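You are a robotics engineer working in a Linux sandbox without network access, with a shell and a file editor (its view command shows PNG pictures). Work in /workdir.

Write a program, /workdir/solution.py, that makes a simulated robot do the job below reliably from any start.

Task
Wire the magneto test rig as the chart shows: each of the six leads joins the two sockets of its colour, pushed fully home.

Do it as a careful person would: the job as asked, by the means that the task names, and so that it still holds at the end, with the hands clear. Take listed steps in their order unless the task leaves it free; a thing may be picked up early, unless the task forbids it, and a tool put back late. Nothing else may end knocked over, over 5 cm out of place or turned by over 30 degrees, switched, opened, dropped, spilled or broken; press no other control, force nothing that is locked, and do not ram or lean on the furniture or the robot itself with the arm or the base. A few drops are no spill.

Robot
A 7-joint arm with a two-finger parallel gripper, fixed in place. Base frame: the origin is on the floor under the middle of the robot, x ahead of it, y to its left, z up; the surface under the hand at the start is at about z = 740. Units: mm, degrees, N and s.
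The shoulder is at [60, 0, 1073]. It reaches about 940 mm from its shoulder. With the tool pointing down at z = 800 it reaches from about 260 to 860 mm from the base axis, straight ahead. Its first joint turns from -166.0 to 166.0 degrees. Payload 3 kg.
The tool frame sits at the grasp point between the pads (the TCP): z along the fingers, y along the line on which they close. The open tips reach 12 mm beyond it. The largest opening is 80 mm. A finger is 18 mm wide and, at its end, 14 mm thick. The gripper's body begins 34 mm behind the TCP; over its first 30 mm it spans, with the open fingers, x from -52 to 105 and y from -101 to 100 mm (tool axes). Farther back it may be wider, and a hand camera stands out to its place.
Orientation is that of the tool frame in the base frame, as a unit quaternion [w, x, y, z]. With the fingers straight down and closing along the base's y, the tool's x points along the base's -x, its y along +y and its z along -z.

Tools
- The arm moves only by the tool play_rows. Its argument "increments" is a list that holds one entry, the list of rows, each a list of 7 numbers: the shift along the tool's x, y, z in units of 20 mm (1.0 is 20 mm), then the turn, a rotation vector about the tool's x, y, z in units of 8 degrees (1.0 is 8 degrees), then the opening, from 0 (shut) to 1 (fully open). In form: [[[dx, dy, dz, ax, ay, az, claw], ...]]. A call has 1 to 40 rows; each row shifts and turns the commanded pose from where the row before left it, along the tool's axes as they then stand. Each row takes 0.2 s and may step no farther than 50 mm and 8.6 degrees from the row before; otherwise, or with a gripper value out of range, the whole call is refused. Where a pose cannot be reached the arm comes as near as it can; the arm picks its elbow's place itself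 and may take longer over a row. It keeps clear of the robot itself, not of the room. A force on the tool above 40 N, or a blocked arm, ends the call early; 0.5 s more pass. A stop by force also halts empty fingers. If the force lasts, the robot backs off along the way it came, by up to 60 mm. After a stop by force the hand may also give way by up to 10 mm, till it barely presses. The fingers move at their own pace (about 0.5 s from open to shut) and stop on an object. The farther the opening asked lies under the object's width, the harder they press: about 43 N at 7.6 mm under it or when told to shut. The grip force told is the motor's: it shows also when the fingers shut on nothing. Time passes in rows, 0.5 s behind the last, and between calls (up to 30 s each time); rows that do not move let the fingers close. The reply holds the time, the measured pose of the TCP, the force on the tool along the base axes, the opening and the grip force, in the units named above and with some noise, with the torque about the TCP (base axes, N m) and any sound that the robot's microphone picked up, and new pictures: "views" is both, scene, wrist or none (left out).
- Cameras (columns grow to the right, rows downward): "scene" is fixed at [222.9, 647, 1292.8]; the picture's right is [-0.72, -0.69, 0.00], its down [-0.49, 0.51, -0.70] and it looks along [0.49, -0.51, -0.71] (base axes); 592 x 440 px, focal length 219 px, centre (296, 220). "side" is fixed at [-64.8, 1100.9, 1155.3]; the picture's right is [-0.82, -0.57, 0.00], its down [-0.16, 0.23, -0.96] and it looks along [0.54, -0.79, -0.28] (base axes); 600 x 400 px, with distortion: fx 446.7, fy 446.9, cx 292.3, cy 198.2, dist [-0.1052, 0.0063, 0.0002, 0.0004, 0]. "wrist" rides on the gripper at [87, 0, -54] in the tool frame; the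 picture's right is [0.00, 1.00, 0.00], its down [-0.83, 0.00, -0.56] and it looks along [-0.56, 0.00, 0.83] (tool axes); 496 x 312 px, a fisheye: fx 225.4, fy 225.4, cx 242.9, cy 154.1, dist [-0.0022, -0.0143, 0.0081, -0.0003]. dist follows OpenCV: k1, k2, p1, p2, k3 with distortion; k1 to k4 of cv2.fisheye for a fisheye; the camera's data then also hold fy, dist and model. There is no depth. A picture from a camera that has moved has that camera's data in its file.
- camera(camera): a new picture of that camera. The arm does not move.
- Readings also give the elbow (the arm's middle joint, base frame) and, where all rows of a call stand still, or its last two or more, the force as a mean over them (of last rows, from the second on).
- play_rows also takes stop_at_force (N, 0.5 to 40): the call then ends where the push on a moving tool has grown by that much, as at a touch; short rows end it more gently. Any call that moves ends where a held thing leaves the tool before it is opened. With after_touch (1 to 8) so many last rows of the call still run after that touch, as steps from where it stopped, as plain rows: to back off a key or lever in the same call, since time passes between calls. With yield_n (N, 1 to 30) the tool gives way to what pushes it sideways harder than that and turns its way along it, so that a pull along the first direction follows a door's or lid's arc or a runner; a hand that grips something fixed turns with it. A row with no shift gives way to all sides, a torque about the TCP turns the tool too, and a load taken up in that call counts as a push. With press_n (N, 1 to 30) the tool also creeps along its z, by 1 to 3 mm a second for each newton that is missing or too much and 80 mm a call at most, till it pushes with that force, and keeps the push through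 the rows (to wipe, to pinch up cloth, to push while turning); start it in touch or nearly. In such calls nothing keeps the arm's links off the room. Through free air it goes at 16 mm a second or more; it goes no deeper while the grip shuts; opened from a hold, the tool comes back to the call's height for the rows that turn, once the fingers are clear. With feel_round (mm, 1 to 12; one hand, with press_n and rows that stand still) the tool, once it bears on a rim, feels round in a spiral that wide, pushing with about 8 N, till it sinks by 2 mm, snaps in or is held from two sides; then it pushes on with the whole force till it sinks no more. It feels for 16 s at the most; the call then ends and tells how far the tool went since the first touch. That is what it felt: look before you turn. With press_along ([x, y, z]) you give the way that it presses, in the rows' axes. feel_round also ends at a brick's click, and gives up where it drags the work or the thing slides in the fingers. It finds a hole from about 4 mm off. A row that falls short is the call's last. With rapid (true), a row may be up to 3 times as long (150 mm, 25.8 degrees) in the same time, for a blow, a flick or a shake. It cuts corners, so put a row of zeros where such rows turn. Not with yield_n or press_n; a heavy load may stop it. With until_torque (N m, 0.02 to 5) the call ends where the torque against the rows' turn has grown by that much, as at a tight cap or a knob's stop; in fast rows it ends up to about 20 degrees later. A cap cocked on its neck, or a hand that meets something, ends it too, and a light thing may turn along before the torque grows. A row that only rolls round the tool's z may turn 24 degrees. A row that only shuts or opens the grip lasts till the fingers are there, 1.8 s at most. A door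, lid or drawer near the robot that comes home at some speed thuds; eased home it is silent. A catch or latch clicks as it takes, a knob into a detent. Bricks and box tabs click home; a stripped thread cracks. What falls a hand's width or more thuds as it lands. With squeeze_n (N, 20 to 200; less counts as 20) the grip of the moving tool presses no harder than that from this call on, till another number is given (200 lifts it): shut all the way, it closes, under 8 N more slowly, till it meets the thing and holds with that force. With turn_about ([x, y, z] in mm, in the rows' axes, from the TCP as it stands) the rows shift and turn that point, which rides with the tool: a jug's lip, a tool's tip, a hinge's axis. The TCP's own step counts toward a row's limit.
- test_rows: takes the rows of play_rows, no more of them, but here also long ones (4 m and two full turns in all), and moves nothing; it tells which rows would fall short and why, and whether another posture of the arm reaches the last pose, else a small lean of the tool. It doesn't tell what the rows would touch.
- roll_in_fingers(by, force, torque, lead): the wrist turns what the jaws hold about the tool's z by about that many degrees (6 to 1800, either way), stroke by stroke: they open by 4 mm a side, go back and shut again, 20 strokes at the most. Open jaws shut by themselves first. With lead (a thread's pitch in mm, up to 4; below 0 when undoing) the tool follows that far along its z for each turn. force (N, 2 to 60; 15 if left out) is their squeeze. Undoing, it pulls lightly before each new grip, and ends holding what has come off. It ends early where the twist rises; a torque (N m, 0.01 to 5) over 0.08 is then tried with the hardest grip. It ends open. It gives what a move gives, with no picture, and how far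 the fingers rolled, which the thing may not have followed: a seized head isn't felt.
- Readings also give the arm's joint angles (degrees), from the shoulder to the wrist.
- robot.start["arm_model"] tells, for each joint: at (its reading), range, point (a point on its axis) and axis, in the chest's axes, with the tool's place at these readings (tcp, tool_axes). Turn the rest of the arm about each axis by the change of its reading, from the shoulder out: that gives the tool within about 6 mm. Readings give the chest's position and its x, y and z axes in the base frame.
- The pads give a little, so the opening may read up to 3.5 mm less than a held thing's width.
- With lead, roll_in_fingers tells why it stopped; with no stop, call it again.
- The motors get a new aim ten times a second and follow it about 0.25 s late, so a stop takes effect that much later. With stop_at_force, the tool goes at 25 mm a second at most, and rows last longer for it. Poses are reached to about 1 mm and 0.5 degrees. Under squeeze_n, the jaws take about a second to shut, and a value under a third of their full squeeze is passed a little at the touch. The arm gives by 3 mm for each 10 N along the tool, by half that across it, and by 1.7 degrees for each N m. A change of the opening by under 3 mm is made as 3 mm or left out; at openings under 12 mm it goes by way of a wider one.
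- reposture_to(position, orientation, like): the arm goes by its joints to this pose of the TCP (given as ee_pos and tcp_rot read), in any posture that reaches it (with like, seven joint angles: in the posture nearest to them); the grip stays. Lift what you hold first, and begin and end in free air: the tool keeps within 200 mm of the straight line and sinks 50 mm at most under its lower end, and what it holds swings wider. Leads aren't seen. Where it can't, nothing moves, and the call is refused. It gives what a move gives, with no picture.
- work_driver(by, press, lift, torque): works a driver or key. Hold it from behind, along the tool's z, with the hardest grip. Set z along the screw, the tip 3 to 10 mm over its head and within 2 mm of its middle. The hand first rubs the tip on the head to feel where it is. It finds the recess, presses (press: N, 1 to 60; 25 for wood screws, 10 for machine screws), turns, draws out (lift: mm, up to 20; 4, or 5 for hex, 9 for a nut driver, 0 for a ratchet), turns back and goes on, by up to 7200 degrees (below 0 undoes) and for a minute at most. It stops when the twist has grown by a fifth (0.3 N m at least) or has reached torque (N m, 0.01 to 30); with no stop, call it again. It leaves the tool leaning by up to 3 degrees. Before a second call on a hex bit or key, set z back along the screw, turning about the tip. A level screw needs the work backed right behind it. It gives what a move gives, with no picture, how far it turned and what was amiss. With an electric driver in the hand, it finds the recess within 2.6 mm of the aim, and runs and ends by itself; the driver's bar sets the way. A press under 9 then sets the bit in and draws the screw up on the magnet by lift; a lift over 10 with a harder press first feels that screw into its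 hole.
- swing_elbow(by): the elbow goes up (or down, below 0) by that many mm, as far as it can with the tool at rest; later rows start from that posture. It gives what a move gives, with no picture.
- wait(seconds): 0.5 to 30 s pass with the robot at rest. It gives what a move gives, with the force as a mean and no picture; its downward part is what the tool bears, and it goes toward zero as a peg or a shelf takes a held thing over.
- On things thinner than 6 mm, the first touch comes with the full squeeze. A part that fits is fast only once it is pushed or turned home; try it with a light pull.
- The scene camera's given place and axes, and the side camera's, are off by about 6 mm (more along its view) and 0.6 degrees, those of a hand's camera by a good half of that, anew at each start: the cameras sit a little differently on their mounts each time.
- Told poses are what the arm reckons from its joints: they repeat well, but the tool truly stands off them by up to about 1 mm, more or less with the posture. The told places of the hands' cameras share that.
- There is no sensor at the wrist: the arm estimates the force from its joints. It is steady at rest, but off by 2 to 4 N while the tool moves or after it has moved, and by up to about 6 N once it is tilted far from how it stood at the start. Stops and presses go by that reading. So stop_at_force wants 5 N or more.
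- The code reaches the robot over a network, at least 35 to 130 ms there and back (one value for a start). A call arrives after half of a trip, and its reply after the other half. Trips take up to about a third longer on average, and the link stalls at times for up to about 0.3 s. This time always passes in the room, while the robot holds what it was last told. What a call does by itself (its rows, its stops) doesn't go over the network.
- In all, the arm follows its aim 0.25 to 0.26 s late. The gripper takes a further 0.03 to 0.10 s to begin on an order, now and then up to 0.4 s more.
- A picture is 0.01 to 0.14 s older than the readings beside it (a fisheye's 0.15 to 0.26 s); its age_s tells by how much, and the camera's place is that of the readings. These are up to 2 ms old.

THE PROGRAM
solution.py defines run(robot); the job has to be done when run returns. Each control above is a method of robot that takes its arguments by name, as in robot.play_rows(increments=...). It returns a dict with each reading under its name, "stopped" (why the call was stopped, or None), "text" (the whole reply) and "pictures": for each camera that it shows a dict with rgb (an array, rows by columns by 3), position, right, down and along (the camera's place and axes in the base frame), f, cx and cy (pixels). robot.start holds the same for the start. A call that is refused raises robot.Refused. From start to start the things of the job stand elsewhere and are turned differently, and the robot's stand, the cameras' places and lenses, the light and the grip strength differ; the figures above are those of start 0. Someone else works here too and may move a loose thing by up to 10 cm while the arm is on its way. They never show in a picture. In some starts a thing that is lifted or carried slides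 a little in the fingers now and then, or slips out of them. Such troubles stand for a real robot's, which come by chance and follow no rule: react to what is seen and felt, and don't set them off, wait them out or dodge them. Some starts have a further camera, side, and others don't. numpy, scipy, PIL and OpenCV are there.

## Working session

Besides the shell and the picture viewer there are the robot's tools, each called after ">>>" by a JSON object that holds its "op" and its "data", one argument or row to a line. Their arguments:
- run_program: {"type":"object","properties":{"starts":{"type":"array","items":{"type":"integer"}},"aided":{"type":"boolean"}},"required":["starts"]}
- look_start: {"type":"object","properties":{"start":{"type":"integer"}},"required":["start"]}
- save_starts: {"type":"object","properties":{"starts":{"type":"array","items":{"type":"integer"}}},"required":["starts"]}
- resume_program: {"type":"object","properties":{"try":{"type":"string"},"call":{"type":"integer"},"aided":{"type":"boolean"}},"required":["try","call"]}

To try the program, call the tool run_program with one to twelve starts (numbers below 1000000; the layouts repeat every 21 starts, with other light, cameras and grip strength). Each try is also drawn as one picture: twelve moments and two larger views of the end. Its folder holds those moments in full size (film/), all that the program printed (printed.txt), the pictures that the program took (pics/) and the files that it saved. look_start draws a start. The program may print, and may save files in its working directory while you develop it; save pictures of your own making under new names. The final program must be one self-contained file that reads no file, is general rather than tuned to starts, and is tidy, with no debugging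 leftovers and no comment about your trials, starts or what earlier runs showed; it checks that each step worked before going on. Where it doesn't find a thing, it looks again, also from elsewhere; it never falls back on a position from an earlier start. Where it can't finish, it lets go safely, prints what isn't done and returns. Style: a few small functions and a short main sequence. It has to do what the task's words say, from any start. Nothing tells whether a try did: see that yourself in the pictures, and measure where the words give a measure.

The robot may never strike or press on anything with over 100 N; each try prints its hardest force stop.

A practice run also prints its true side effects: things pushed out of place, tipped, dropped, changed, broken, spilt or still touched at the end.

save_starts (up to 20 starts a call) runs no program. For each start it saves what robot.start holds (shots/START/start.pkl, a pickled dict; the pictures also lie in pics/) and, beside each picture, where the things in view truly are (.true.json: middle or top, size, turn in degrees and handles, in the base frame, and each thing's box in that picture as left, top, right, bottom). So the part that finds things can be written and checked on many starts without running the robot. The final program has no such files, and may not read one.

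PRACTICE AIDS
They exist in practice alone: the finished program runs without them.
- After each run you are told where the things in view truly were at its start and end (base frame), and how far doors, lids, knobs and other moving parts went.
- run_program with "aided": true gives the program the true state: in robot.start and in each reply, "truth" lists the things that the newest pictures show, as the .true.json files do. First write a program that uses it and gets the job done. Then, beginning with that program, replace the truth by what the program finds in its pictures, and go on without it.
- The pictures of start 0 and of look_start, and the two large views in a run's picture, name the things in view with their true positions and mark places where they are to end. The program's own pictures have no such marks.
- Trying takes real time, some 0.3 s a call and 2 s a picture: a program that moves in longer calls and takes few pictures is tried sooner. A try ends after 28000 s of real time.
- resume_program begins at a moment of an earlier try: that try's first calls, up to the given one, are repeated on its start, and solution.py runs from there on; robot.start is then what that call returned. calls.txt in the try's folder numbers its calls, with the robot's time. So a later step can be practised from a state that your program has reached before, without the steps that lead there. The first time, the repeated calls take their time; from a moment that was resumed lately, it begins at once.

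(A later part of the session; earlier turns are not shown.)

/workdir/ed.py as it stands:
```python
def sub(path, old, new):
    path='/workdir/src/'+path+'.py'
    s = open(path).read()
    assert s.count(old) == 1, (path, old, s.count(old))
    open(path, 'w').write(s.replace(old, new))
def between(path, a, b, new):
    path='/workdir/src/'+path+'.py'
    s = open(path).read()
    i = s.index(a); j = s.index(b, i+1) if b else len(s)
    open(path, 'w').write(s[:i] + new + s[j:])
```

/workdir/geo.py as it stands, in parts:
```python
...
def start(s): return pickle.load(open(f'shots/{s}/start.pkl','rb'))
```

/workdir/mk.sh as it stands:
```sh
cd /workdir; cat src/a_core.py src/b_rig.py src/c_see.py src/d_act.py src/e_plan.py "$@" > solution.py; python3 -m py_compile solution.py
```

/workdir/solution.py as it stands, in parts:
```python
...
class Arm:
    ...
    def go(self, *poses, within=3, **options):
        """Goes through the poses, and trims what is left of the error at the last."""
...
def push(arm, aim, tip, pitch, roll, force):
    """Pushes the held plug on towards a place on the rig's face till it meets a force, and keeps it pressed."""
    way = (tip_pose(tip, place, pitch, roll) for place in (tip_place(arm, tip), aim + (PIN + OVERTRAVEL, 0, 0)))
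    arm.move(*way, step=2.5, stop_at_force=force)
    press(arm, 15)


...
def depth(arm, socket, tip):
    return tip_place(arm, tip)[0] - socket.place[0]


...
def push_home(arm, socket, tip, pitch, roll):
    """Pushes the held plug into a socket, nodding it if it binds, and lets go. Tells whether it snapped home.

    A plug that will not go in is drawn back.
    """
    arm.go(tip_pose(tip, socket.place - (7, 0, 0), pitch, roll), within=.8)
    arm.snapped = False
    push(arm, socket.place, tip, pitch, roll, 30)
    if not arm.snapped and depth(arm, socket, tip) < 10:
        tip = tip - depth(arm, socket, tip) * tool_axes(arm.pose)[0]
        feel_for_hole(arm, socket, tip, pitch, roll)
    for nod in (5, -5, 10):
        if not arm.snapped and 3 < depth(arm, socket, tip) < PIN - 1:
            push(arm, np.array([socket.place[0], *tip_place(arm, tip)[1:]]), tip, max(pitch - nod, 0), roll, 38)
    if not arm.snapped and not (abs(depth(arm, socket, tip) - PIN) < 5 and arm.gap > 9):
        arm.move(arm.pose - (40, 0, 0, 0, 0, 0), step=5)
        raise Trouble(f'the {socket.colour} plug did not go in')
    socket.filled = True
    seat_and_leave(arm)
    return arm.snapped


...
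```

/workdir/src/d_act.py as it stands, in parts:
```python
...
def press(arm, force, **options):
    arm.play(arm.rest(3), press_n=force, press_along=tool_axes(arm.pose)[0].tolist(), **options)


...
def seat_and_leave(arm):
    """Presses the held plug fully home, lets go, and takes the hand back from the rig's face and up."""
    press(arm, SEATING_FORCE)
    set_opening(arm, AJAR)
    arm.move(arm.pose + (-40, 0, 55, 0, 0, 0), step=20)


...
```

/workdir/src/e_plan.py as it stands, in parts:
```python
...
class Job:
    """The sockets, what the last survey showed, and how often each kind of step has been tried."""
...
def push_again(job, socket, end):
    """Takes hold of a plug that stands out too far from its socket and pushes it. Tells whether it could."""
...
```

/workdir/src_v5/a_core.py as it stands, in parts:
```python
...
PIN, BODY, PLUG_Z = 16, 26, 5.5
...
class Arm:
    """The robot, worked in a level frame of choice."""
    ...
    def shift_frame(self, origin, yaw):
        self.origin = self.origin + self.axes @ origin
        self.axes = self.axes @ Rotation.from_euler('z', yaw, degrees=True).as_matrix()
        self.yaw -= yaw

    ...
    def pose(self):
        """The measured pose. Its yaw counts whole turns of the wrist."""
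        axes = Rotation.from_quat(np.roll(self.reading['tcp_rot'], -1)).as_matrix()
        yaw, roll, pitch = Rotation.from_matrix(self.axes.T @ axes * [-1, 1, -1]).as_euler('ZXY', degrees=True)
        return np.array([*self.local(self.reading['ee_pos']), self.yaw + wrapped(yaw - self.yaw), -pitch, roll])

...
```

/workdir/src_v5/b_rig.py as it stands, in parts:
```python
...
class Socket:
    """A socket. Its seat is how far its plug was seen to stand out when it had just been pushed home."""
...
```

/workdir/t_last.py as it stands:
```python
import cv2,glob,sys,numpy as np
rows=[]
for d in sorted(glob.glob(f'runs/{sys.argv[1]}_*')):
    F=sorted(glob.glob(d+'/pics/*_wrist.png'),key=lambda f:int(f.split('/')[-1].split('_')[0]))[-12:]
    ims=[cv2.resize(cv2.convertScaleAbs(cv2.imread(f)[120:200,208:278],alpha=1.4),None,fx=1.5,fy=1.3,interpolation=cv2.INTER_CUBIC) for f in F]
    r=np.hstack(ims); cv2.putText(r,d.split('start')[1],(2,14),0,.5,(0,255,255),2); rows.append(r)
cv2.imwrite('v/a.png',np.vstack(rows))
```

View /workdir/v/b.png

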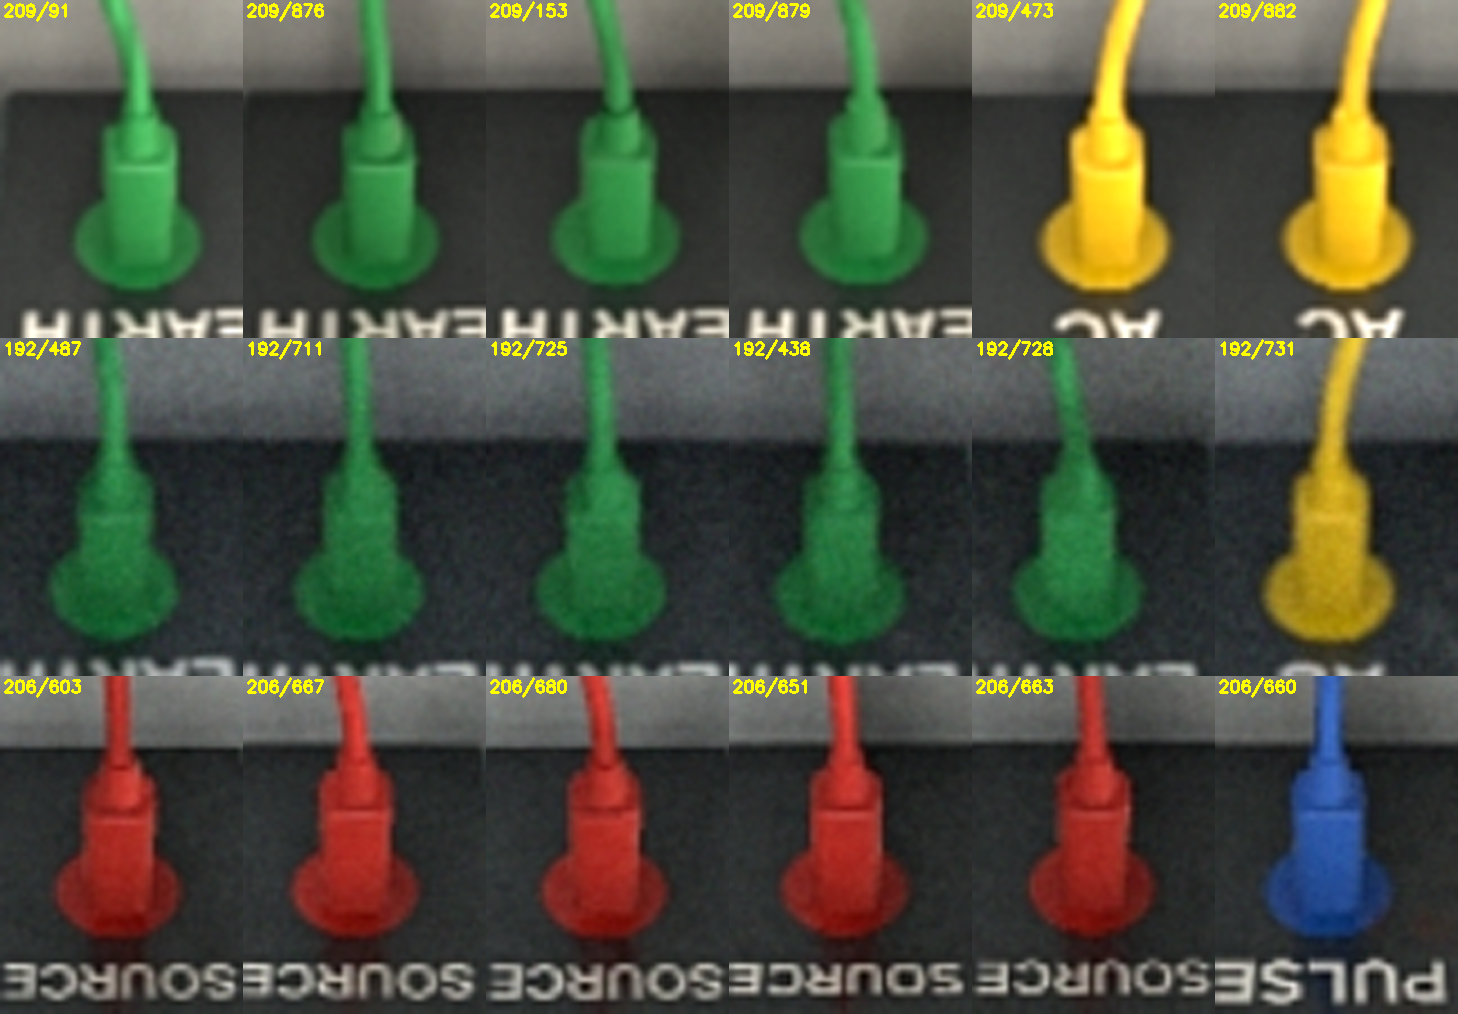

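```bash
cd /workdir && cat > src/z_res.py <<'E'


def run(robot):
    np.set_printoptions(suppress=True)
    arm=Arm(robot); arm.shift_frame([625.,270,0],0); arm.opening=0.0
    print('start',arm.pose.round(1),arm.gap,robot.start['contact_force'],robot.start.get('heard'))
    play=arm.play
    def told(rows,**k):
        r=play(rows,**k); print(len(rows),k.get('press_n'),arm.pose.round(1),arm.gap,arm.reading['contact_force'],str(arm.reading['stopped'])[:60],arm.reading.get('heard')); return r
    arm.play=told
    press(arm,15)
    seat_and_leave(arm)
E
sh mk.sh src/z_res.py
```

```text
(no output)
```

>>> {"op": "resume_program", "data": {
  "try": "049_start209",
  "call": 122
}}

```text
start 209: the program ran to its end; ended at 186 s after 4 calls; force stops 1, the hardest at 43 N; side effects: none; picture: runs/050_start209/film.png
truly, at the start (base frame, mm): orange lead middle [493.0, 462.0, 742.0]; orange plug middle [502.0, 627.0, 746.0], turned 19.0 degrees; orange plug middle [483.0, 297.0, 746.0], turned 31.0 degrees; blue lead middle [448.0, 502.0, 742.0]; blue plug middle [452.0, 667.0, 746.0], turned 161.0 degrees; blue plug middle [444.0, 337.0, 746.0], turned 163.0 degrees; red lead middle [364.0, 516.0, 742.0]; red plug middle [354.0, 681.0, 746.0], turned 21.0 degrees; red plug middle [375.0, 351.0, 746.0], turned 29.0 degrees; yellow lead middle [451.0, -32.0, 742.0]; yellow plug middle [405.0, 127.0, 746.0], turned -178.0 degrees; yellow plug middle [497.0, -190.0, 746.0], turned -177.0 degrees; green lead middle [568.0, 0.0, 742.0]; green plug middle [578.0, 165.0, 746.0], turned 28.0 degrees; green plug middle [559.0, -164.0, 746.0], turned 23.0 degrees; white lead middle [522.0, 70.0, 742.0]
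truly, at the end (base frame, mm): orange lead middle [493.0, 462.0, 742.0]; orange plug middle [502.0, 627.0, 746.0], turned 19.0 degrees; orange plug middle [483.0, 297.0, 746.0], turned 31.0 degrees; blue lead middle [448.0, 502.0, 742.0]; blue plug middle [452.0, 667.0, 746.0], turned 161.0 degrees; blue plug middle [444.0, 337.0, 746.0], turned 163.0 degrees; red lead middle [364.0, 516.0, 742.0]; red plug middle [354.0, 681.0, 746.0], turned 21.0 degrees; red plug middle [375.0, 351.0, 746.0], turned 29.0 degrees; yellow lead middle [451.0, -32.0, 742.0]; yellow plug middle [405.0, 127.0, 746.0], turned 178.0 degrees; yellow plug middle [497.0, -190.0, 746.0], turned -170.0 degrees; green lead middle [528.0, 162.0, 764.0]; green plug middle [615.0, 122.0, 785.0], turned -165.0 degrees; green plug middle [616.0, 192.0, 785.0], turned 93.0 degrees; white lead middle [521.0, 70.0, 742.0]
start [ -16.9 -148.3   56.6   -0.1    4.5    0.1] 11.1 [2.0, 0.9, 1.0] snap
3 15 [ -16.8 -148.2   56.7   -0.1    4.1    0. ] 11.1 [-16.6, -1.0, 2.9] None None
3 26 [ -16.7 -148.2   56.7   -0.1    3.9    0. ] 11.1 [-25.9, -0.9, 5.6] None None
3 None [ -15.8 -148.1   56.    -0.1    3.8    0.1] 24.1 [-0.8, 2.0, -0.4] None None
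6 None [ -50.  -147.7  110.8   -0.1    3.8    0.1] 24.1 [-0.1, 0.8, -1.5] None None
```

```bash
cd /workdir && cat >> src/z_res.py <<'E'
    s=Socket('green',np.array([0,-148.,45]),True)
    print(push_again(Job(arm,[s,Socket('green',np.array([0,-78.,45]),True)]),s,BODY+2))
E
sh mk.sh src/z_res.py
```

```text
(no output)
```

>>> {"op": "resume_program", "data": {
  "try": "049_start209",
  "call": 122
}}

```text
start 209: the program ran to its end; ended at 205 s after 14 calls; force stops 2, the hardest at 43 N; side effects: none; picture: runs/051_start209/film.png
truly, at the start (base frame, mm): orange lead middle [493.0, 462.0, 742.0]; orange plug middle [502.0, 627.0, 746.0], turned 19.0 degrees; orange plug middle [483.0, 297.0, 746.0], turned 31.0 degrees; blue lead middle [448.0, 502.0, 742.0]; blue plug middle [452.0, 667.0, 746.0], turned 161.0 degrees; blue plug middle [444.0, 337.0, 746.0], turned 163.0 degrees; red lead middle [364.0, 516.0, 742.0]; red plug middle [354.0, 681.0, 746.0], turned 21.0 degrees; red plug middle [375.0, 351.0, 746.0], turned 29.0 degrees; yellow lead middle [451.0, -32.0, 742.0]; yellow plug middle [405.0, 127.0, 746.0], turned -178.0 degrees; yellow plug middle [497.0, -190.0, 746.0], turned -177.0 degrees; green lead middle [568.0, 0.0, 742.0]; green plug middle [578.0, 165.0, 746.0], turned 28.0 degrees; green plug middle [559.0, -164.0, 746.0], turned 23.0 degrees; white lead middle [522.0, 70.0, 742.0]
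truly, at the end (base frame, mm): orange lead middle [493.0, 462.0, 742.0]; orange plug middle [502.0, 627.0, 746.0], turned 19.0 degrees; orange plug middle [483.0, 297.0, 746.0], turned 31.0 degrees; blue lead middle [448.0, 502.0, 742.0]; blue plug middle [452.0, 667.0, 746.0], turned 161.0 degrees; blue plug middle [444.0, 337.0, 746.0], turned 163.0 degrees; red lead middle [364.0, 516.0, 742.0]; red plug middle [354.0, 681.0, 746.0], turned 21.0 degrees; red plug middle [375.0, 351.0, 746.0], turned 29.0 degrees; yellow lead middle [451.0, -32.0, 742.0]; yellow plug middle [405.0, 127.0, 746.0], turned 178.0 degrees; yellow plug middle [497.0, -190.0, 746.0], turned -170.0 degrees; green lead middle [529.0, 162.0, 764.0]; green plug middle [616.0, 122.0, 785.0], turned -162.0 degrees; green plug middle [616.0, 192.0, 785.0], turned 93.0 degrees; white lead middle [521.0, 70.0, 742.0]
start [ -16.9 -148.3   56.6   -0.1    4.5    0.1] 11.1 [2.0, 0.9, 1.0] snap
3 15 [ -16.8 -148.2   56.7   -0.1    4.1    0. ] 11.1 [-16.6, -1.0, 2.9] None None
3 26 [ -16.7 -148.2   56.7   -0.1    3.9    0. ] 11.1 [-25.9, -0.9, 5.6] None None
3 None [ -15.8 -148.1   56.1   -0.1    3.8    0.1] 24.1 [-0.7, 2.0, -0.4] None None
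6 None [ -49.4 -148.5  110.8   -0.1    3.8    0.1] 24.1 [0.0, 0.8, -1.7] None None
5 None [ -20.1 -147.3  165.1   -0.2   10.2    0. ] 24.1 [-1.9, 0.0, -0.4] None None
9 None [ -19.8 -147.7   71.     0.3   10.2   -0. ] 24.1 [-0.7, -0.3, -1.4] None None
8 None [ -20.1 -148.1   54.8   -0.3    9.8    0. ] 24.1 [0.2, 1.0, -0.7] None None
3 None [ -20.  -148.1   54.8   -0.2    9.8    0. ] 11.1 [0.3, 1.1, -0.6] None None
11 None [ -18.8 -148.3   54.4    0.1    9.5   -0. ] 11.1 [-4.4, 0.9, 1.4] stopped in row 7: the force on the tool passed its limit at  None
3 15 [ -18.8 -148.3   54.5    0.1    9.4   -0. ] 11.1 [-15.0, -0.9, 5.0] None None
3 26 [ -18.8 -148.3   54.5    0.1    9.2   -0. ] 11.1 [-27.4, -0.3, 8.0] None None
3 None [ -18.8 -148.3   54.5    0.1    9.2   -0. ] 24.1 [0.0, 0.2, -0.8] None None
6 None [ -51.8 -148.6  108.8    0.1    9.2   -0. ] 24.1 [0.3, -0.7, -1.1] None None
True
```

```bash
cd /workdir && python3 - <<'E'
from ed import *
sub('d_act','''    """Pushes the held plug into a socket, nodding it if it binds, and lets go. Tells whether it snapped home.

    A plug that will not go in is drawn back.
''','''    """Pushes the held plug into a socket, nodding it if it binds, and lets go.

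    Tells whether it snapped home at the first, straight push. A plug that will not go in is drawn back.
''')
sub('d_act',"""    push(arm, socket.place, tip, pitch, roll, 30)
    if not arm.snapped and depth(arm, socket, tip) < 10:""","""    push(arm, socket.place, tip, pitch, roll, 30)
    at_once = arm.snapped
    if not at_once and depth(arm, socket, tip) < 10:""")
sub('d_act',"""    seat_and_leave(arm)
    return arm.snapped""","""    seat_and_leave(arm)
    return at_once""")
E
sh mk.sh && cp solution.py sol_052.py && diff sol_048.py solution.py; awk 'length>120' solution.py; grep -c "open(\|pickle\|print(" solution.py; grep -n "print(" solution.py; tail -3 solution.py
```

```text
809c809
<     """Pushes the held plug into a socket, nodding it if it binds, and lets go. Tells whether it snapped home.
---
>     """Pushes the held plug into a socket, nodding it if it binds, and lets go.
811c811
<     A plug that will not go in is drawn back.
---
>     Tells whether it snapped home at the first, straight push. A plug that will not go in is drawn back.
816c816,817
<     if not arm.snapped and depth(arm, socket, tip) < 10:
---
>     at_once = arm.snapped
>     if not at_once and depth(arm, socket, tip) < 10:
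827c828
<     return arm.snapped
---
>     return at_once
3
1223:        print(f'No lead is wired: {trouble}.')
1233:            print(f'Trying again: {trouble}.')
1238:    print(f"Not wired: {', '.join(missing)}." if missing else 'All six leads are wired.')
    withdraw(arm)
    missing = [colour for colour in COLOURS if not all(socket.home for socket in job.pair(colour))]
    print(f"Not wired: {', '.join(missing)}." if missing else 'All six leads are wired.')
```

>>> {"op": "run_program", "data": {
  "starts": [230,251,226,215,222,221,216,225,212,229,224,210]
}}

```text
start 230: the program ran to its end; ended at 906 s after 641 calls; force stops 0; side effects: none; picture: runs/052_start230/film.png
truly, at the start (base frame, mm): orange lead middle [493.0, 462.0, 742.0]; orange plug middle [502.0, 627.0, 746.0], turned 19.0 degrees; orange plug middle [483.0, 297.0, 746.0], turned 31.0 degrees; blue lead middle [448.0, 502.0, 742.0]; blue plug middle [452.0, 667.0, 746.0], turned 161.0 degrees; blue plug middle [444.0, 337.0, 746.0], turned 163.0 degrees; red lead middle [364.0, 516.0, 742.0]; red plug middle [354.0, 681.0, 746.0], turned 21.0 degrees; red plug middle [375.0, 351.0, 746.0], turned 29.0 degrees; yellow lead middle [451.0, -32.0, 742.0]; yellow plug middle [405.0, 127.0, 746.0], turned -178.0 degrees; yellow plug middle [497.0, -190.0, 746.0], turned -177.0 degrees; green lead middle [568.0, 0.0, 742.0]; green plug middle [578.0, 165.0, 746.0], turned 28.0 degrees; green plug middle [559.0, -164.0, 746.0], turned 23.0 degrees; white lead middle [522.0, 70.0, 742.0]
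truly, at the end (base frame, mm): orange lead middle [558.0, 534.0, 761.0]; orange plug middle [616.0, 615.0, 785.0], turned 52.0 degrees; orange plug middle [616.0, 522.0, 785.0], turned 27.0 degrees; blue lead middle [539.0, 389.0, 764.0]; blue plug middle [616.0, 296.0, 785.0], turned 36.0 degrees; blue plug middle [616.0, 470.0, 785.0], turned 73.0 degrees; red lead middle [529.0, 389.0, 764.0]; red plug middle [616.0, 348.0, 785.0], turned -80.0 degrees; red plug middle [616.0, 418.0, 785.0], turned 97.0 degrees; yellow lead middle [537.0, 161.0, 770.0]; yellow plug middle [616.0, 244.0, 785.0], turned -93.0 degrees; yellow plug middle [616.0, 70.0, 785.0], turned 111.0 degrees; green lead middle [529.0, 165.0, 764.0]; green plug middle [616.0, 122.0, 785.0], turned 123.0 degrees; green plug middle [616.0, 192.0, 785.0], turned 96.0 degrees; white lead middle [530.0, -19.0, 763.0]
All six leads are wired.

start 251: the program ran to its end; ended at 932 s after 657 calls; force stops 0; side effects: none; picture: runs/052_start251/film.png
truly, at the start (base frame, mm): orange lead middle [493.0, 462.0, 742.0]; orange plug middle [503.0, 626.0, 746.0], turned 19.0 degrees; orange plug middle [483.0, 297.0, 746.0], turned 31.0 degrees; blue lead middle [448.0, 502.0, 742.0]; blue plug middle [452.0, 667.0, 746.0], turned 161.0 degrees; blue plug middle [444.0, 337.0, 746.0], turned 163.0 degrees; red lead middle [364.0, 516.0, 742.0]; red plug middle [354.0, 681.0, 746.0], turned 21.0 degrees; red plug middle [375.0, 351.0, 746.0], turned 29.0 degrees; yellow lead middle [451.0, -32.0, 742.0]; yellow plug middle [405.0, 126.0, 746.0], turned -178.0 degrees; yellow plug middle [497.0, -190.0, 746.0], turned -177.0 degrees; green lead middle [568.0, 0.0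, 742.0]; green plug middle [578.0, 165.0, 746.0], turned 28.0 degrees; green plug middle [559.0, -164.0, 746.0], turned 23.0 degrees; white lead middle [522.0, 70.0, 742.0]
truly, at the end (base frame, mm): orange lead middle [557.0, 534.0, 761.0]; orange plug middle [616.0, 615.0, 785.0], turned -78.0 degrees; orange plug middle [616.0, 522.0, 785.0], turned 10.0 degrees; blue lead middle [539.0, 388.0, 764.0]; blue plug middle [616.0, 296.0, 785.0], turned -73.0 degrees; blue plug middle [616.0, 470.0, 785.0], turned 86.0 degrees; red lead middle [529.0, 389.0, 764.0]; red plug middle [616.0, 348.0, 785.0], turned -61.0 degrees; red plug middle [616.0, 418.0, 785.0], turned 34.0 degrees; yellow lead middle [537.0, 161.0, 770.0]; yellow plug middle [616.0, 244.0, 785.0], turned -102.0 degrees; yellow plug middle [616.0, 70.0, 785.0], turned -135.0 degrees; green lead middle [529.0, 164.0, 764.0]; green plug middle [616.0, 122.0, 785.0], turned 40.0 degrees; green plug middle [616.0, 192.0, 785.0], turned 93.0 degrees; white lead middle [530.0, -19.0, 763.0]
All six leads are wired.

start 226: the program ran to its end; ended at 995 s after 689 calls; force stops 0; side effects: none; picture: runs/052_start226/film.png
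truly, at the start (base frame, mm): orange lead middle [590.0, 526.0, 742.0]; orange plug middle [575.0, 690.0, 746.0], turned 28.0 degrees; orange plug middle [632.0, 368.0, 746.0], turned -178.0 degrees; blue lead middle [562.0, 431.0, 742.0]; blue plug middle [523.0, 591.0, 746.0], turned 102.0 degrees; blue plug middle [604.0, 271.0, 746.0], turned 137.0 degrees; red lead middle [492.0, 531.0, 742.0]; red plug middle [459.0, 692.0, 746.0], turned 29.0 degrees; red plug middle [525.0, 369.0, 746.0], turned 37.0 degrees; yellow lead middle [452.0, -39.0, 742.0]; yellow plug middle [407.0, 120.0, 746.0], turned -179.0 degrees; yellow plug middle [497.0, -198.0, 746.0], turned -178.0 degrees; green lead middle [504.0, 80.0, 742.0]; green plug middle [528.0, 242.0, 746.0], turned 87.0 degrees; green plug middle [506.0, -83.0, 746.0], turned -150.0 degrees; white lead middle [542.0, 87.0, 744.0]
truly, at the end (base frame, mm): orange lead middle [608.0, 532.0, 760.0]; orange plug middle [666.0, 615.0, 785.0], turned 88.0 degrees; orange plug middle [666.0, 522.0, 785.0], turned 24.0 degrees; blue lead middle [625.0, 368.0, 765.0]; blue plug middle [666.0, 296.0, 785.0], turned -136.0 degrees; blue plug middle [666.0, 470.0, 785.0], turned 126.0 degrees; red lead middle [579.0, 388.0, 764.0]; red plug middle [666.0, 418.0, 785.0], turned -94.0 degrees; red plug middle [666.0, 348.0, 785.0], turned -78.0 degrees; yellow lead middle [587.0, 161.0, 770.0]; yellow plug middle [666.0, 244.0, 785.0], turned -100.0 degrees; yellow plug middle [666.0, 70.0, 785.0], turned 114.0 degrees; green lead middle [579.0, 164.0, 763.0]; green plug middle [666.0, 122.0, 785.0], turned -80.0 degrees; green plug middle [666.0, 192.0, 785.0], turned 105.0 degrees; white lead middle [580.0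, -18.0, 765.0]
All six leads are wired.

start 215: the program ran to its end; ended at 978 s after 662 calls; force stops 0; side effects: none; picture: runs/052_start215/film.png
truly, at the start (base frame, mm): orange lead middle [740.0, 17.0, 742.0]; orange plug middle [835.0, 151.0, 746.0], turned -78.0 degrees; orange plug middle [649.0, -120.0, 746.0], turned -68.0 degrees; blue lead middle [752.0, 36.0, 744.0]; blue plug middle [902.0, 105.0, 746.0], turned -30.0 degrees; blue plug middle [596.0, -15.0, 746.0], turned 111.0 degrees; red lead middle [615.0, 66.0, 742.0]; red plug middle [708.0, 201.0, 746.0], turned -17.0 degrees; red plug middle [521.0, -71.0, 746.0], turned -9.0 degrees; yellow lead middle [338.0, -369.0, 744.0]; yellow plug middle [429.0, -232.0, 746.0], turned -69.0 degrees; yellow plug middle [251.0, -510.0, 746.0], turned -122.0 degrees; green lead middle [357.0, -396.0, 742.0]; green plug middle [471.0, -279.0, 746.0], turned 141.0 degrees; green plug middle [218.0, -479.0, 746.0], turned -96.0 degrees; white lead middle [492.0, -292.0, 742.0]
truly, at the end (base frame, mm): orange lead middle [807.0, 19.0, 761.0]; orange plug middle [906.0, 35.0, 785.0], turned 45.0 degrees; orange plug middle [840.0, -31.0, 785.0], turned -40.0 degrees; blue lead middle [692.0, -71.0, 765.0]; blue plug middle [803.0, -68.0, 785.0], turned -131.0 degrees; blue plug middle [680.0, -191.0, 785.0], turned 73.0 degrees; red lead middle [684.0, -63.0, 764.0]; red plug middle [717.0, -154.0, 785.0], turned -107.0 degrees; red plug middle [767.0, -104.0, 785.0], turned 19.0 degrees; yellow lead middle [534.0, -231.0, 763.0]; yellow plug middle [520.0, -351.0, 785.0], turned -105.0 degrees; yellow plug middle [643.0, -228.0, 785.0], turned 64.0 degrees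; green lead middle [525.0, -223.0, 763.0]; green plug middle [607.0, -264.0, 785.0], turned 45.0 degrees; green plug middle [557.0, -314.0, 785.0], turned -155.0 degrees; white lead middle [397.0, -353.0, 763.0]
All six leads are wired.

start 222: the program ran to its end; ended at 1012 s after 684 calls; force stops 3, the hardest at 44 N; side effects: none; picture: runs/052_start222/film.png
truly, at the start (base frame, mm): orange lead middle [644.0, 76.0, 742.0]; orange plug middle [773.0, 178.0, 746.0], turned -29.0 degrees; orange plug middle [514.0, -27.0, 746.0], turned -17.0 degrees; blue lead middle [704.0, 173.0, 742.0]; blue plug middle [816.0, 294.0, 746.0], turned 120.0 degrees; blue plug middle [592.0, 52.0, 746.0], turned 122.0 degrees; red lead middle [590.0, 186.0, 742.0]; red plug middle [679.0, 324.0, 746.0], turned -15.0 degrees; red plug middle [500.0, 47.0, 746.0], turned -8.0 degrees; yellow lead middle [236.0, -235.0, 742.0]; yellow plug middle [315.0, -91.0, 746.0], turned 137.0 degrees; yellow plug middle [157.0, -380.0, 746.0], turned 138.0 degrees; green lead middle [355.0, -295.0, 742.0]; green plug middle [479.0, -186.0, 746.0], turned -105.0 degrees; green plug middle [230.0, -403.0, 746.0], turned -72.0 degrees; white lead middle [434.0, -186.0, 742.0]
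truly, at the end (base frame, mm): orange lead middle [735.0, 90.0, 762.0]; orange plug middle [835.0, 106.0, 785.0], turned -119.0 degrees; orange plug middle [769.0, 40.0, 785.0], turned 51.0 degrees; blue lead middle [621.0, 0.0, 764.0]; blue plug middle [609.0, -120.0, 785.0], turned -109.0 degrees; blue plug middle [733.0, 3.0, 785.0], turned 36.0 degrees; red lead middle [614.0, 8.0, 764.0]; red plug middle [646.0, -83.0, 785.0], turned -108.0 degrees; red plug middle [696.0, -34.0, 785.0], turned 61.0 degrees; yellow lead middle [461.0, -158.0, 770.0]; yellow plug middle [450.0, -280.0, 785.0], turned 53.0 degrees; yellow plug middle [573.0, -157.0, 785.0], turned 61.0 degrees; green lead middle [452.0, -154.0, 763.0]; green plug middle [536.0, -194.0, 785.0], turned -99.0 degrees; green plug middle [486.0, -243.0, 785.0], turned -111.0 degrees; white lead middle [326.0, -282.0, 763.0]
All six leads are wired.

start 221: the program ran to its end; ended at 1199 s after 836 calls; force stops 1, the hardest at 56 N; side effects: none; picture: runs/052_start221/film.png
truly, at the start (base frame, mm): orange lead middle [491.0, 444.0, 742.0]; orange plug middle [494.0, 609.0, 746.0], turned 22.0 degrees; orange plug middle [490.0, 279.0, 746.0], turned 34.0 degrees; blue lead middle [450.0, 446.0, 742.0]; blue plug middle [442.0, 611.0, 746.0], turned 165.0 degrees; blue plug middle [458.0, 282.0, 746.0], turned 167.0 degrees; red lead middle [398.0, 538.0, 742.0]; red plug middle [413.0, 702.0, 746.0], turned 12.0 degrees; red plug middle [382.0, 373.0, 746.0], turned 20.0 degrees; yellow lead middle [405.0, -76.0, 744.0]; yellow plug middle [467.0, 75.0, 746.0], turned -120.0 degrees; yellow plug middle [370.0, -237.0, 746.0], turned 40.0 degrees; green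 lead middle [349.0, 30.0, 742.0]; green plug middle [371.0, 194.0, 746.0], turned 24.0 degrees; green plug middle [326.0, -133.0, 746.0], turned 18.0 degrees; white lead middle [430.0, -11.0, 742.0]
truly, at the end (base frame, mm): orange lead middle [456.0, 483.0, 762.0]; orange plug middle [516.0, 565.0, 785.0], turned -75.0 degrees; orange plug middle [516.0, 472.0, 785.0], turned 58.0 degrees; blue lead middle [436.0, 331.0, 771.0]; blue plug middle [516.0, 246.0, 785.0], turned 90.0 degrees; blue plug middle [516.0, 420.0, 785.0], turned 90.0 degrees; red lead middle [428.0, 339.0, 764.0]; red plug middle [516.0, 298.0, 785.0], turned 2.0 degrees; red plug middle [516.0, 368.0, 785.0], turned 149.0 degrees; yellow lead middle [439.0, 113.0, 765.0]; yellow plug middle [516.0, 194.0, 785.0], turned -83.0 degrees; yellow plug middle [516.0, 20.0, 785.0], turned -114.0 degrees; green lead middle [429.0, 113.0, 763.0]; green plug middle [516.0, 72.0, 785.0], turned 81.0 degrees; green plug middle [516.0, 142.0, 785.0], turned 92.0 degrees; white lead middle [430.0, -68.0, 763.0]
Trying again: the orange lead was not gripped well.
All six leads are wired.

start 216: the program ran to its end; ended at 1180 s after 817 calls; force stops 0; side effects: none; picture: runs/052_start216/film.png
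truly, at the start (base frame, mm): orange lead middle [554.0, 457.0, 742.0]; orange plug middle [569.0, 621.0, 746.0], turned 18.0 degrees; orange plug middle [540.0, 292.0, 746.0], turned 30.0 degrees; blue lead middle [458.0, 492.0, 742.0]; blue plug middle [454.0, 657.0, 746.0], turned 164.0 degrees; blue plug middle [462.0, 327.0, 746.0], turned 125.0 degrees; red lead middle [463.0, 404.0, 744.0]; red plug middle [479.0, 568.0, 746.0], turned 95.0 degrees; red plug middle [468.0, 239.0, 746.0], turned 121.0 degrees; yellow lead middle [350.0, -19.0, 742.0]; yellow plug middle [350.0, 146.0, 746.0], turned 166.0 degrees; yellow plug middle [351.0, -184.0, 746.0], turned 167.0 degrees; green lead middle [411.0, 89.0, 742.0]; green plug middle [363.0, 247.0, 746.0], turned 48.0 degrees; green plug middle [459.0, -69.0, 746.0], turned 43.0 degrees; white lead middle [584.0, -73.0, 742.0]
truly, at the end (base frame, mm): orange lead middle [555.0, 485.0, 761.0]; orange plug middle [616.0, 472.0, 785.0], turned -90.0 degrees; orange plug middle [616.0, 565.0, 785.0], turned 98.0 degrees; blue lead middle [541.0, 340.0, 763.0]; blue plug middle [616.0, 420.0, 785.0], turned -84.0 degrees; blue plug middle [616.0, 246.0, 785.0], turned -126.0 degrees; red lead middle [530.0, 331.0, 763.0]; red plug middle [616.0, 368.0, 785.0], turned -93.0 degrees; red plug middle [616.0, 298.0, 785.0], turned 108.0 degrees; yellow lead middle [538.0, 114.0, 770.0]; yellow plug middle [616.0, 20.0, 785.0], turned -59.0 degrees; yellow plug middle [616.0, 194.0, 785.0], turned 98.0 degrees; green lead middle [528.0, 112.0, 763.0]; green plug middle [616.0, 142.0, 785.0], turned -83.0 degrees; green plug middle [616.0, 72.0, 785.0], turned 154.0 degrees; white lead middle [530.0, -68.0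, 763.0]
Trying again: the red plug did not go in.
All six leads are wired.

start 225: the program ran to its end; ended at 1015 s after 702 calls; force stops 0; side effects: none; picture: runs/052_start225/film.png
truly, at the start (base frame, mm): orange lead middle [397.0, 521.0, 742.0]; orange plug middle [418.0, 685.0, 746.0], turned 86.0 degrees; orange plug middle [391.0, 357.0, 746.0], turned 122.0 degrees; blue lead middle [410.0, 521.0, 744.0]; blue plug middle [372.0, 681.0, 746.0], turned 102.0 degrees; blue plug middle [450.0, 361.0, 746.0], turned 19.0 degrees; red lead middle [326.0, 559.0, 742.0]; red plug middle [322.0, 724.0, 746.0], turned 19.0 degrees; red plug middle [330.0, 394.0, 746.0], turned 27.0 degrees; yellow lead middle [256.0, 128.0, 742.0]; yellow plug middle [261.0, 293.0, 746.0], turned 164.0 degrees; yellow plug middle [251.0, -37.0, 746.0], turned 165.0 degrees; green lead middle [414.0, -45.0, 744.0]; green plug middle [489.0, 101.0, 746.0], turned -123.0 degrees; green plug middle [355.0, -199.0, 746.0], turned 164.0 degrees; white lead middle [451.0, 65.0, 742.0]
truly, at the end (base frame, mm): orange lead middle [458.0, 533.0, 761.0]; orange plug middle [516.0, 615.0, 785.0], turned -79.0 degrees; orange plug middle [516.0, 522.0, 785.0], turned 38.0 degrees; blue lead middle [471.0, 370.0, 764.0]; blue plug middle [516.0, 470.0, 785.0], turned 67.0 degrees; blue plug middle [516.0, 296.0, 785.0], turned 112.0 degrees; red lead middle [429.0, 389.0, 764.0]; red plug middle [516.0, 348.0, 785.0], turned -26.0 degrees; red plug middle [516.0, 418.0, 785.0], turned -35.0 degrees; yellow lead middle [437.0, 162.0, 769.0]; yellow plug middle [516.0, 70.0, 785.0], turned -65.0 degrees; yellow plug middle [516.0, 244.0, 785.0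], turned -59.0 degrees; green lead middle [429.0, 164.0, 763.0]; green plug middle [516.0, 192.0, 785.0], turned -20.0 degrees; green plug middle [516.0, 122.0, 785.0], turned 125.0 degrees; white lead middle [430.0, -17.0, 763.0]
All six leads are wired.

start 212: the program ran to its end; ended at 1009 s after 717 calls; force stops 0; side effects: none; picture: runs/052_start212/film.png
truly, at the start (base frame, mm): orange lead middle [510.0, 545.0, 743.0]; orange plug middle [539.0, 707.0, 746.0], turned 85.0 degrees; orange plug middle [491.0, 381.0, 746.0], turned 70.0 degrees; blue lead middle [473.0, 488.0, 742.0]; blue plug middle [535.0, 640.0, 746.0], turned 123.0 degrees; blue plug middle [410.0, 335.0, 746.0], turned 143.0 degrees; red lead middle [331.0, 569.0, 742.0]; red plug middle [334.0, 733.0, 746.0], turned 17.0 degrees; red plug middle [329.0, 404.0, 746.0], turned 24.0 degrees; yellow lead middle [443.0, -92.0, 742.0]; yellow plug middle [419.0, 72.0, 746.0], turned 174.0 degrees; yellow plug middle [467.0, -255.0, 746.0], turned 175.0 degrees; green lead middle [346.0, 56.0, 742.0]; green plug middle [385.0, 216.0, 746.0], turned 18.0 degrees; green plug middle [307.0, -105.0, 746.0], turned 12.0 degrees; white lead middle [504.0, 110.0, 742.0]
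truly, at the end (base frame, mm): orange lead middle [505.0, 534.0, 761.0]; orange plug middle [566.0, 522.0, 785.0], turned -118.0 degrees; orange plug middle [566.0, 615.0, 785.0], turned 126.0 degrees; blue lead middle [490.0, 389.0, 764.0]; blue plug middle [566.0, 470.0, 785.0], turned -23.0 degrees; blue plug middle [566.0, 296.0, 785.0], turned -124.0 degrees; red lead middle [479.0, 388.0, 763.0]; red plug middle [566.0, 348.0, 785.0], turned 39.0 degrees; red plug middle [566.0, 418.0, 785.0], turned 72.0 degrees; yellow lead middle [490.0, 164.0, 764.0]; yellow plug middle [566.0, 70.0, 785.0], turned 119.0 degrees; yellow plug middle [566.0, 244.0, 785.0], turned 109.0 degrees; green lead middle [479.0, 163.0, 765.0]; green plug middle [566.0, 122.0, 785.0], turned -49.0 degrees; green plug middle [566.0, 192.0, 785.0], turned 67.0 degrees; white lead middle [480.0, -18.0, 763.0]
All six leads are wired.

start 229: the program ran to its end; ended at 992 s after 711 calls; force stops 1, the hardest at 45 N; side effects: none; picture: runs/052_start229/film.png
truly, at the start (base frame, mm): orange lead middle [582.0, 326.0, 742.0]; orange plug middle [545.0, 487.0, 746.0], turned 36.0 degrees; orange plug middle [620.0, 165.0, 746.0], turned 48.0 degrees; blue lead middle [620.0, 481.0, 742.0]; blue plug middle [617.0, 646.0, 746.0], turned 164.0 degrees; blue plug middle [623.0, 316.0, 746.0], turned 166.0 degrees; red lead middle [424.0, 428.0, 742.0]; red plug middle [449.0, 591.0, 746.0], turned 9.0 degrees; red plug middle [399.0, 265.0, 746.0], turned 16.0 degrees; yellow lead middle [535.0, 118.0, 742.0]; yellow plug middle [532.0, 283.0, 746.0], turned 167.0 degrees; yellow plug middle [539.0, -47.0, 746.0], turned 168.0 degrees; green lead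 middle [599.0, 106.0, 742.0]; green plug middle [576.0, 270.0, 746.0], turned 39.0 degrees; green plug middle [622.0, -57.0, 746.0], turned 34.0 degrees; white lead middle [580.0, -53.0, 742.0]
truly, at the end (base frame, mm): orange lead middle [607.0, 484.0, 762.0]; orange plug middle [666.0, 565.0, 785.0], turned 75.0 degrees; orange plug middle [666.0, 472.0, 785.0], turned 21.0 degrees; blue lead middle [589.0, 341.0, 766.0]; blue plug middle [666.0, 420.0, 785.0], turned -16.0 degrees; blue plug middle [666.0, 246.0, 785.0], turned 102.0 degrees; red lead middle [579.0, 339.0, 764.0]; red plug middle [666.0, 298.0, 785.0], turned -59.0 degrees; red plug middle [666.0, 368.0, 785.0], turned 82.0 degrees; yellow lead middle [589.0, 113.0, 764.0]; yellow plug middle [666.0, 194.0, 785.0], turned -83.0 degrees; yellow plug middle [666.0, 20.0, 785.0], turned 98.0 degrees; green lead middle [579.0, 113.0, 764.0]; green plug middle [666.0, 142.0, 785.0], turned 86.0 degrees; green plug middle [666.0, 72.0, 785.0], turned -47.0 degrees; white lead middle [580.0, -69.0, 763.0]
All six leads are wired.

start 224: the program ran to its end; ended at 979 s after 691 calls; force stops 1, the hardest at 43 N; side effects: none; picture: runs/052_start224/film.png
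truly, at the start (base frame, mm): orange lead middle [325.0, 549.0, 744.0]; orange plug middle [219.0, 672.0, 746.0], turned -35.0 degrees; orange plug middle [396.0, 402.0, 746.0], turned -72.0 degrees; blue lead middle [353.0, 480.0, 742.0]; blue plug middle [241.0, 598.0, 746.0], turned -72.0 degrees; blue plug middle [468.0, 363.0, 746.0], turned -71.0 degrees; red lead middle [298.0, 403.0, 742.0]; red plug middle [150.0, 477.0, 746.0], turned 81.0 degrees; red plug middle [446.0, 330.0, 746.0], turned 89.0 degrees; yellow lead middle [469.0, 151.0, 742.0]; yellow plug middle [365.0, 279.0, 746.0], turned -155.0 degrees; yellow plug middle [573.0, 23.0, 746.0], turned -155.0 degrees; green lead middle [658.0, 152.0, 742.0]; green plug middle [510.0, 220.0, 746.0], turned 73.0 degrees; green plug middle [796.0, 69.0, 746.0], turned 7.0 degrees; white lead middle [667.0, 114.0, 744.0]
truly, at the end (base frame, mm): orange lead middle [287.0, 534.0, 764.0]; orange plug middle [319.0, 623.0, 785.0], turned -4.0 degrees; orange plug middle [385.0, 557.0, 785.0], turned 38.0 degrees; blue lead middle [424.0, 407.0, 769.0]; blue plug middle [544.0, 397.0, 785.0], turned 117.0 degrees; blue plug middle [421.0, 520.0, 785.0], turned 136.0 degrees; red lead middle [417.0, 403.0, 763.0]; red plug middle [458.0, 484.0, 785.0], turned 99.0 degrees; red plug middle [508.0, 434.0, 785.0], turned -92.0 degrees; yellow lead middle [583.0, 248.0, 770.0]; yellow plug middle [581.0, 361.0, 785.0], turned -9.0 degrees; yellow plug middle [704.0, 238.0, 785.0], turned -16.0 degrees; green lead middle [578.0, 240.0, 763.0]; green plug middle [618.0, 324.0, 785.0], turned 75.0 degrees; green plug middle [668.0, 274.0, 785.0], turned -152.0 degrees; white lead middle [712.0, 107.0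, 766.0]
All six leads are wired.

start 210: the program ran to its end; ended at 1106 s after 746 calls; force stops 0; side effects: none; picture: runs/052_start210/film.png
truly, at the start (base frame, mm): orange lead middle [533.0, 577.0, 742.0]; orange plug middle [541.0, 742.0, 746.0], turned 20.0 degrees; orange plug middle [524.0, 412.0, 746.0], turned 32.0 degrees; blue lead middle [457.0, 466.0, 742.0]; blue plug middle [411.0, 625.0, 746.0], turned 179.0 degrees; blue plug middle [503.0, 308.0, 746.0], turned -179.0 degrees; red lead middle [331.0, 422.0, 742.0]; red plug middle [366.0, 583.0, 746.0], turned 6.0 degrees; red plug middle [296.0, 261.0, 746.0], turned 13.0 degrees; yellow lead middle [366.0, 28.0, 742.0]; yellow plug middle [346.0, 192.0, 746.0], turned 172.0 degrees; yellow plug middle [386.0, -136.0, 746.0], turned 173.0 degrees; green lead middle [391.0, 205.0, 744.0]; green plug middle [379.0, 369.0, 746.0], turned -166.0 degrees; green plug middle [422.0, 44.0, 746.0], turned -76.0 degrees; white lead middle [416.0, 122.0, 744.0]
truly, at the end (base frame, mm): orange lead middle [506.0, 585.0, 760.0]; orange plug middle [566.0, 572.0, 785.0], turned -141.0 degrees; orange plug middle [566.0, 665.0, 785.0], turned 120.0 degrees; blue lead middle [489.0, 439.0, 765.0]; blue plug middle [566.0, 346.0, 785.0], turned -50.0 degrees; blue plug middle [566.0, 520.0, 785.0], turned 94.0 degrees; red lead middle [479.0, 439.0, 764.0]; red plug middle [566.0, 398.0, 785.0], turned 63.0 degrees; red plug middle [566.0, 468.0, 785.0], turned 52.0 degrees; yellow lead middle [487.0, 214.0, 770.0]; yellow plug middle [566.0, 294.0, 785.0], turned 42.0 degrees; yellow plug middle [566.0, 120.0, 785.0], turned 62.0 degrees; green lead middle [480.0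, 211.0, 762.0]; green plug middle [566.0, 172.0, 785.0], turned 17.0 degrees; green plug middle [566.0, 242.0, 785.0], turned 142.0 degrees; white lead middle [479.0, 29.0, 764.0]
Trying again: the hand fell short of its goal.
All six leads are wired.
```

```bash
cd /workdir && cmp solution.py sol_052.py && cmp solution.py runs/052_start210/solution.py && echo same && python3 t_last.py 052
```

```text
same
```

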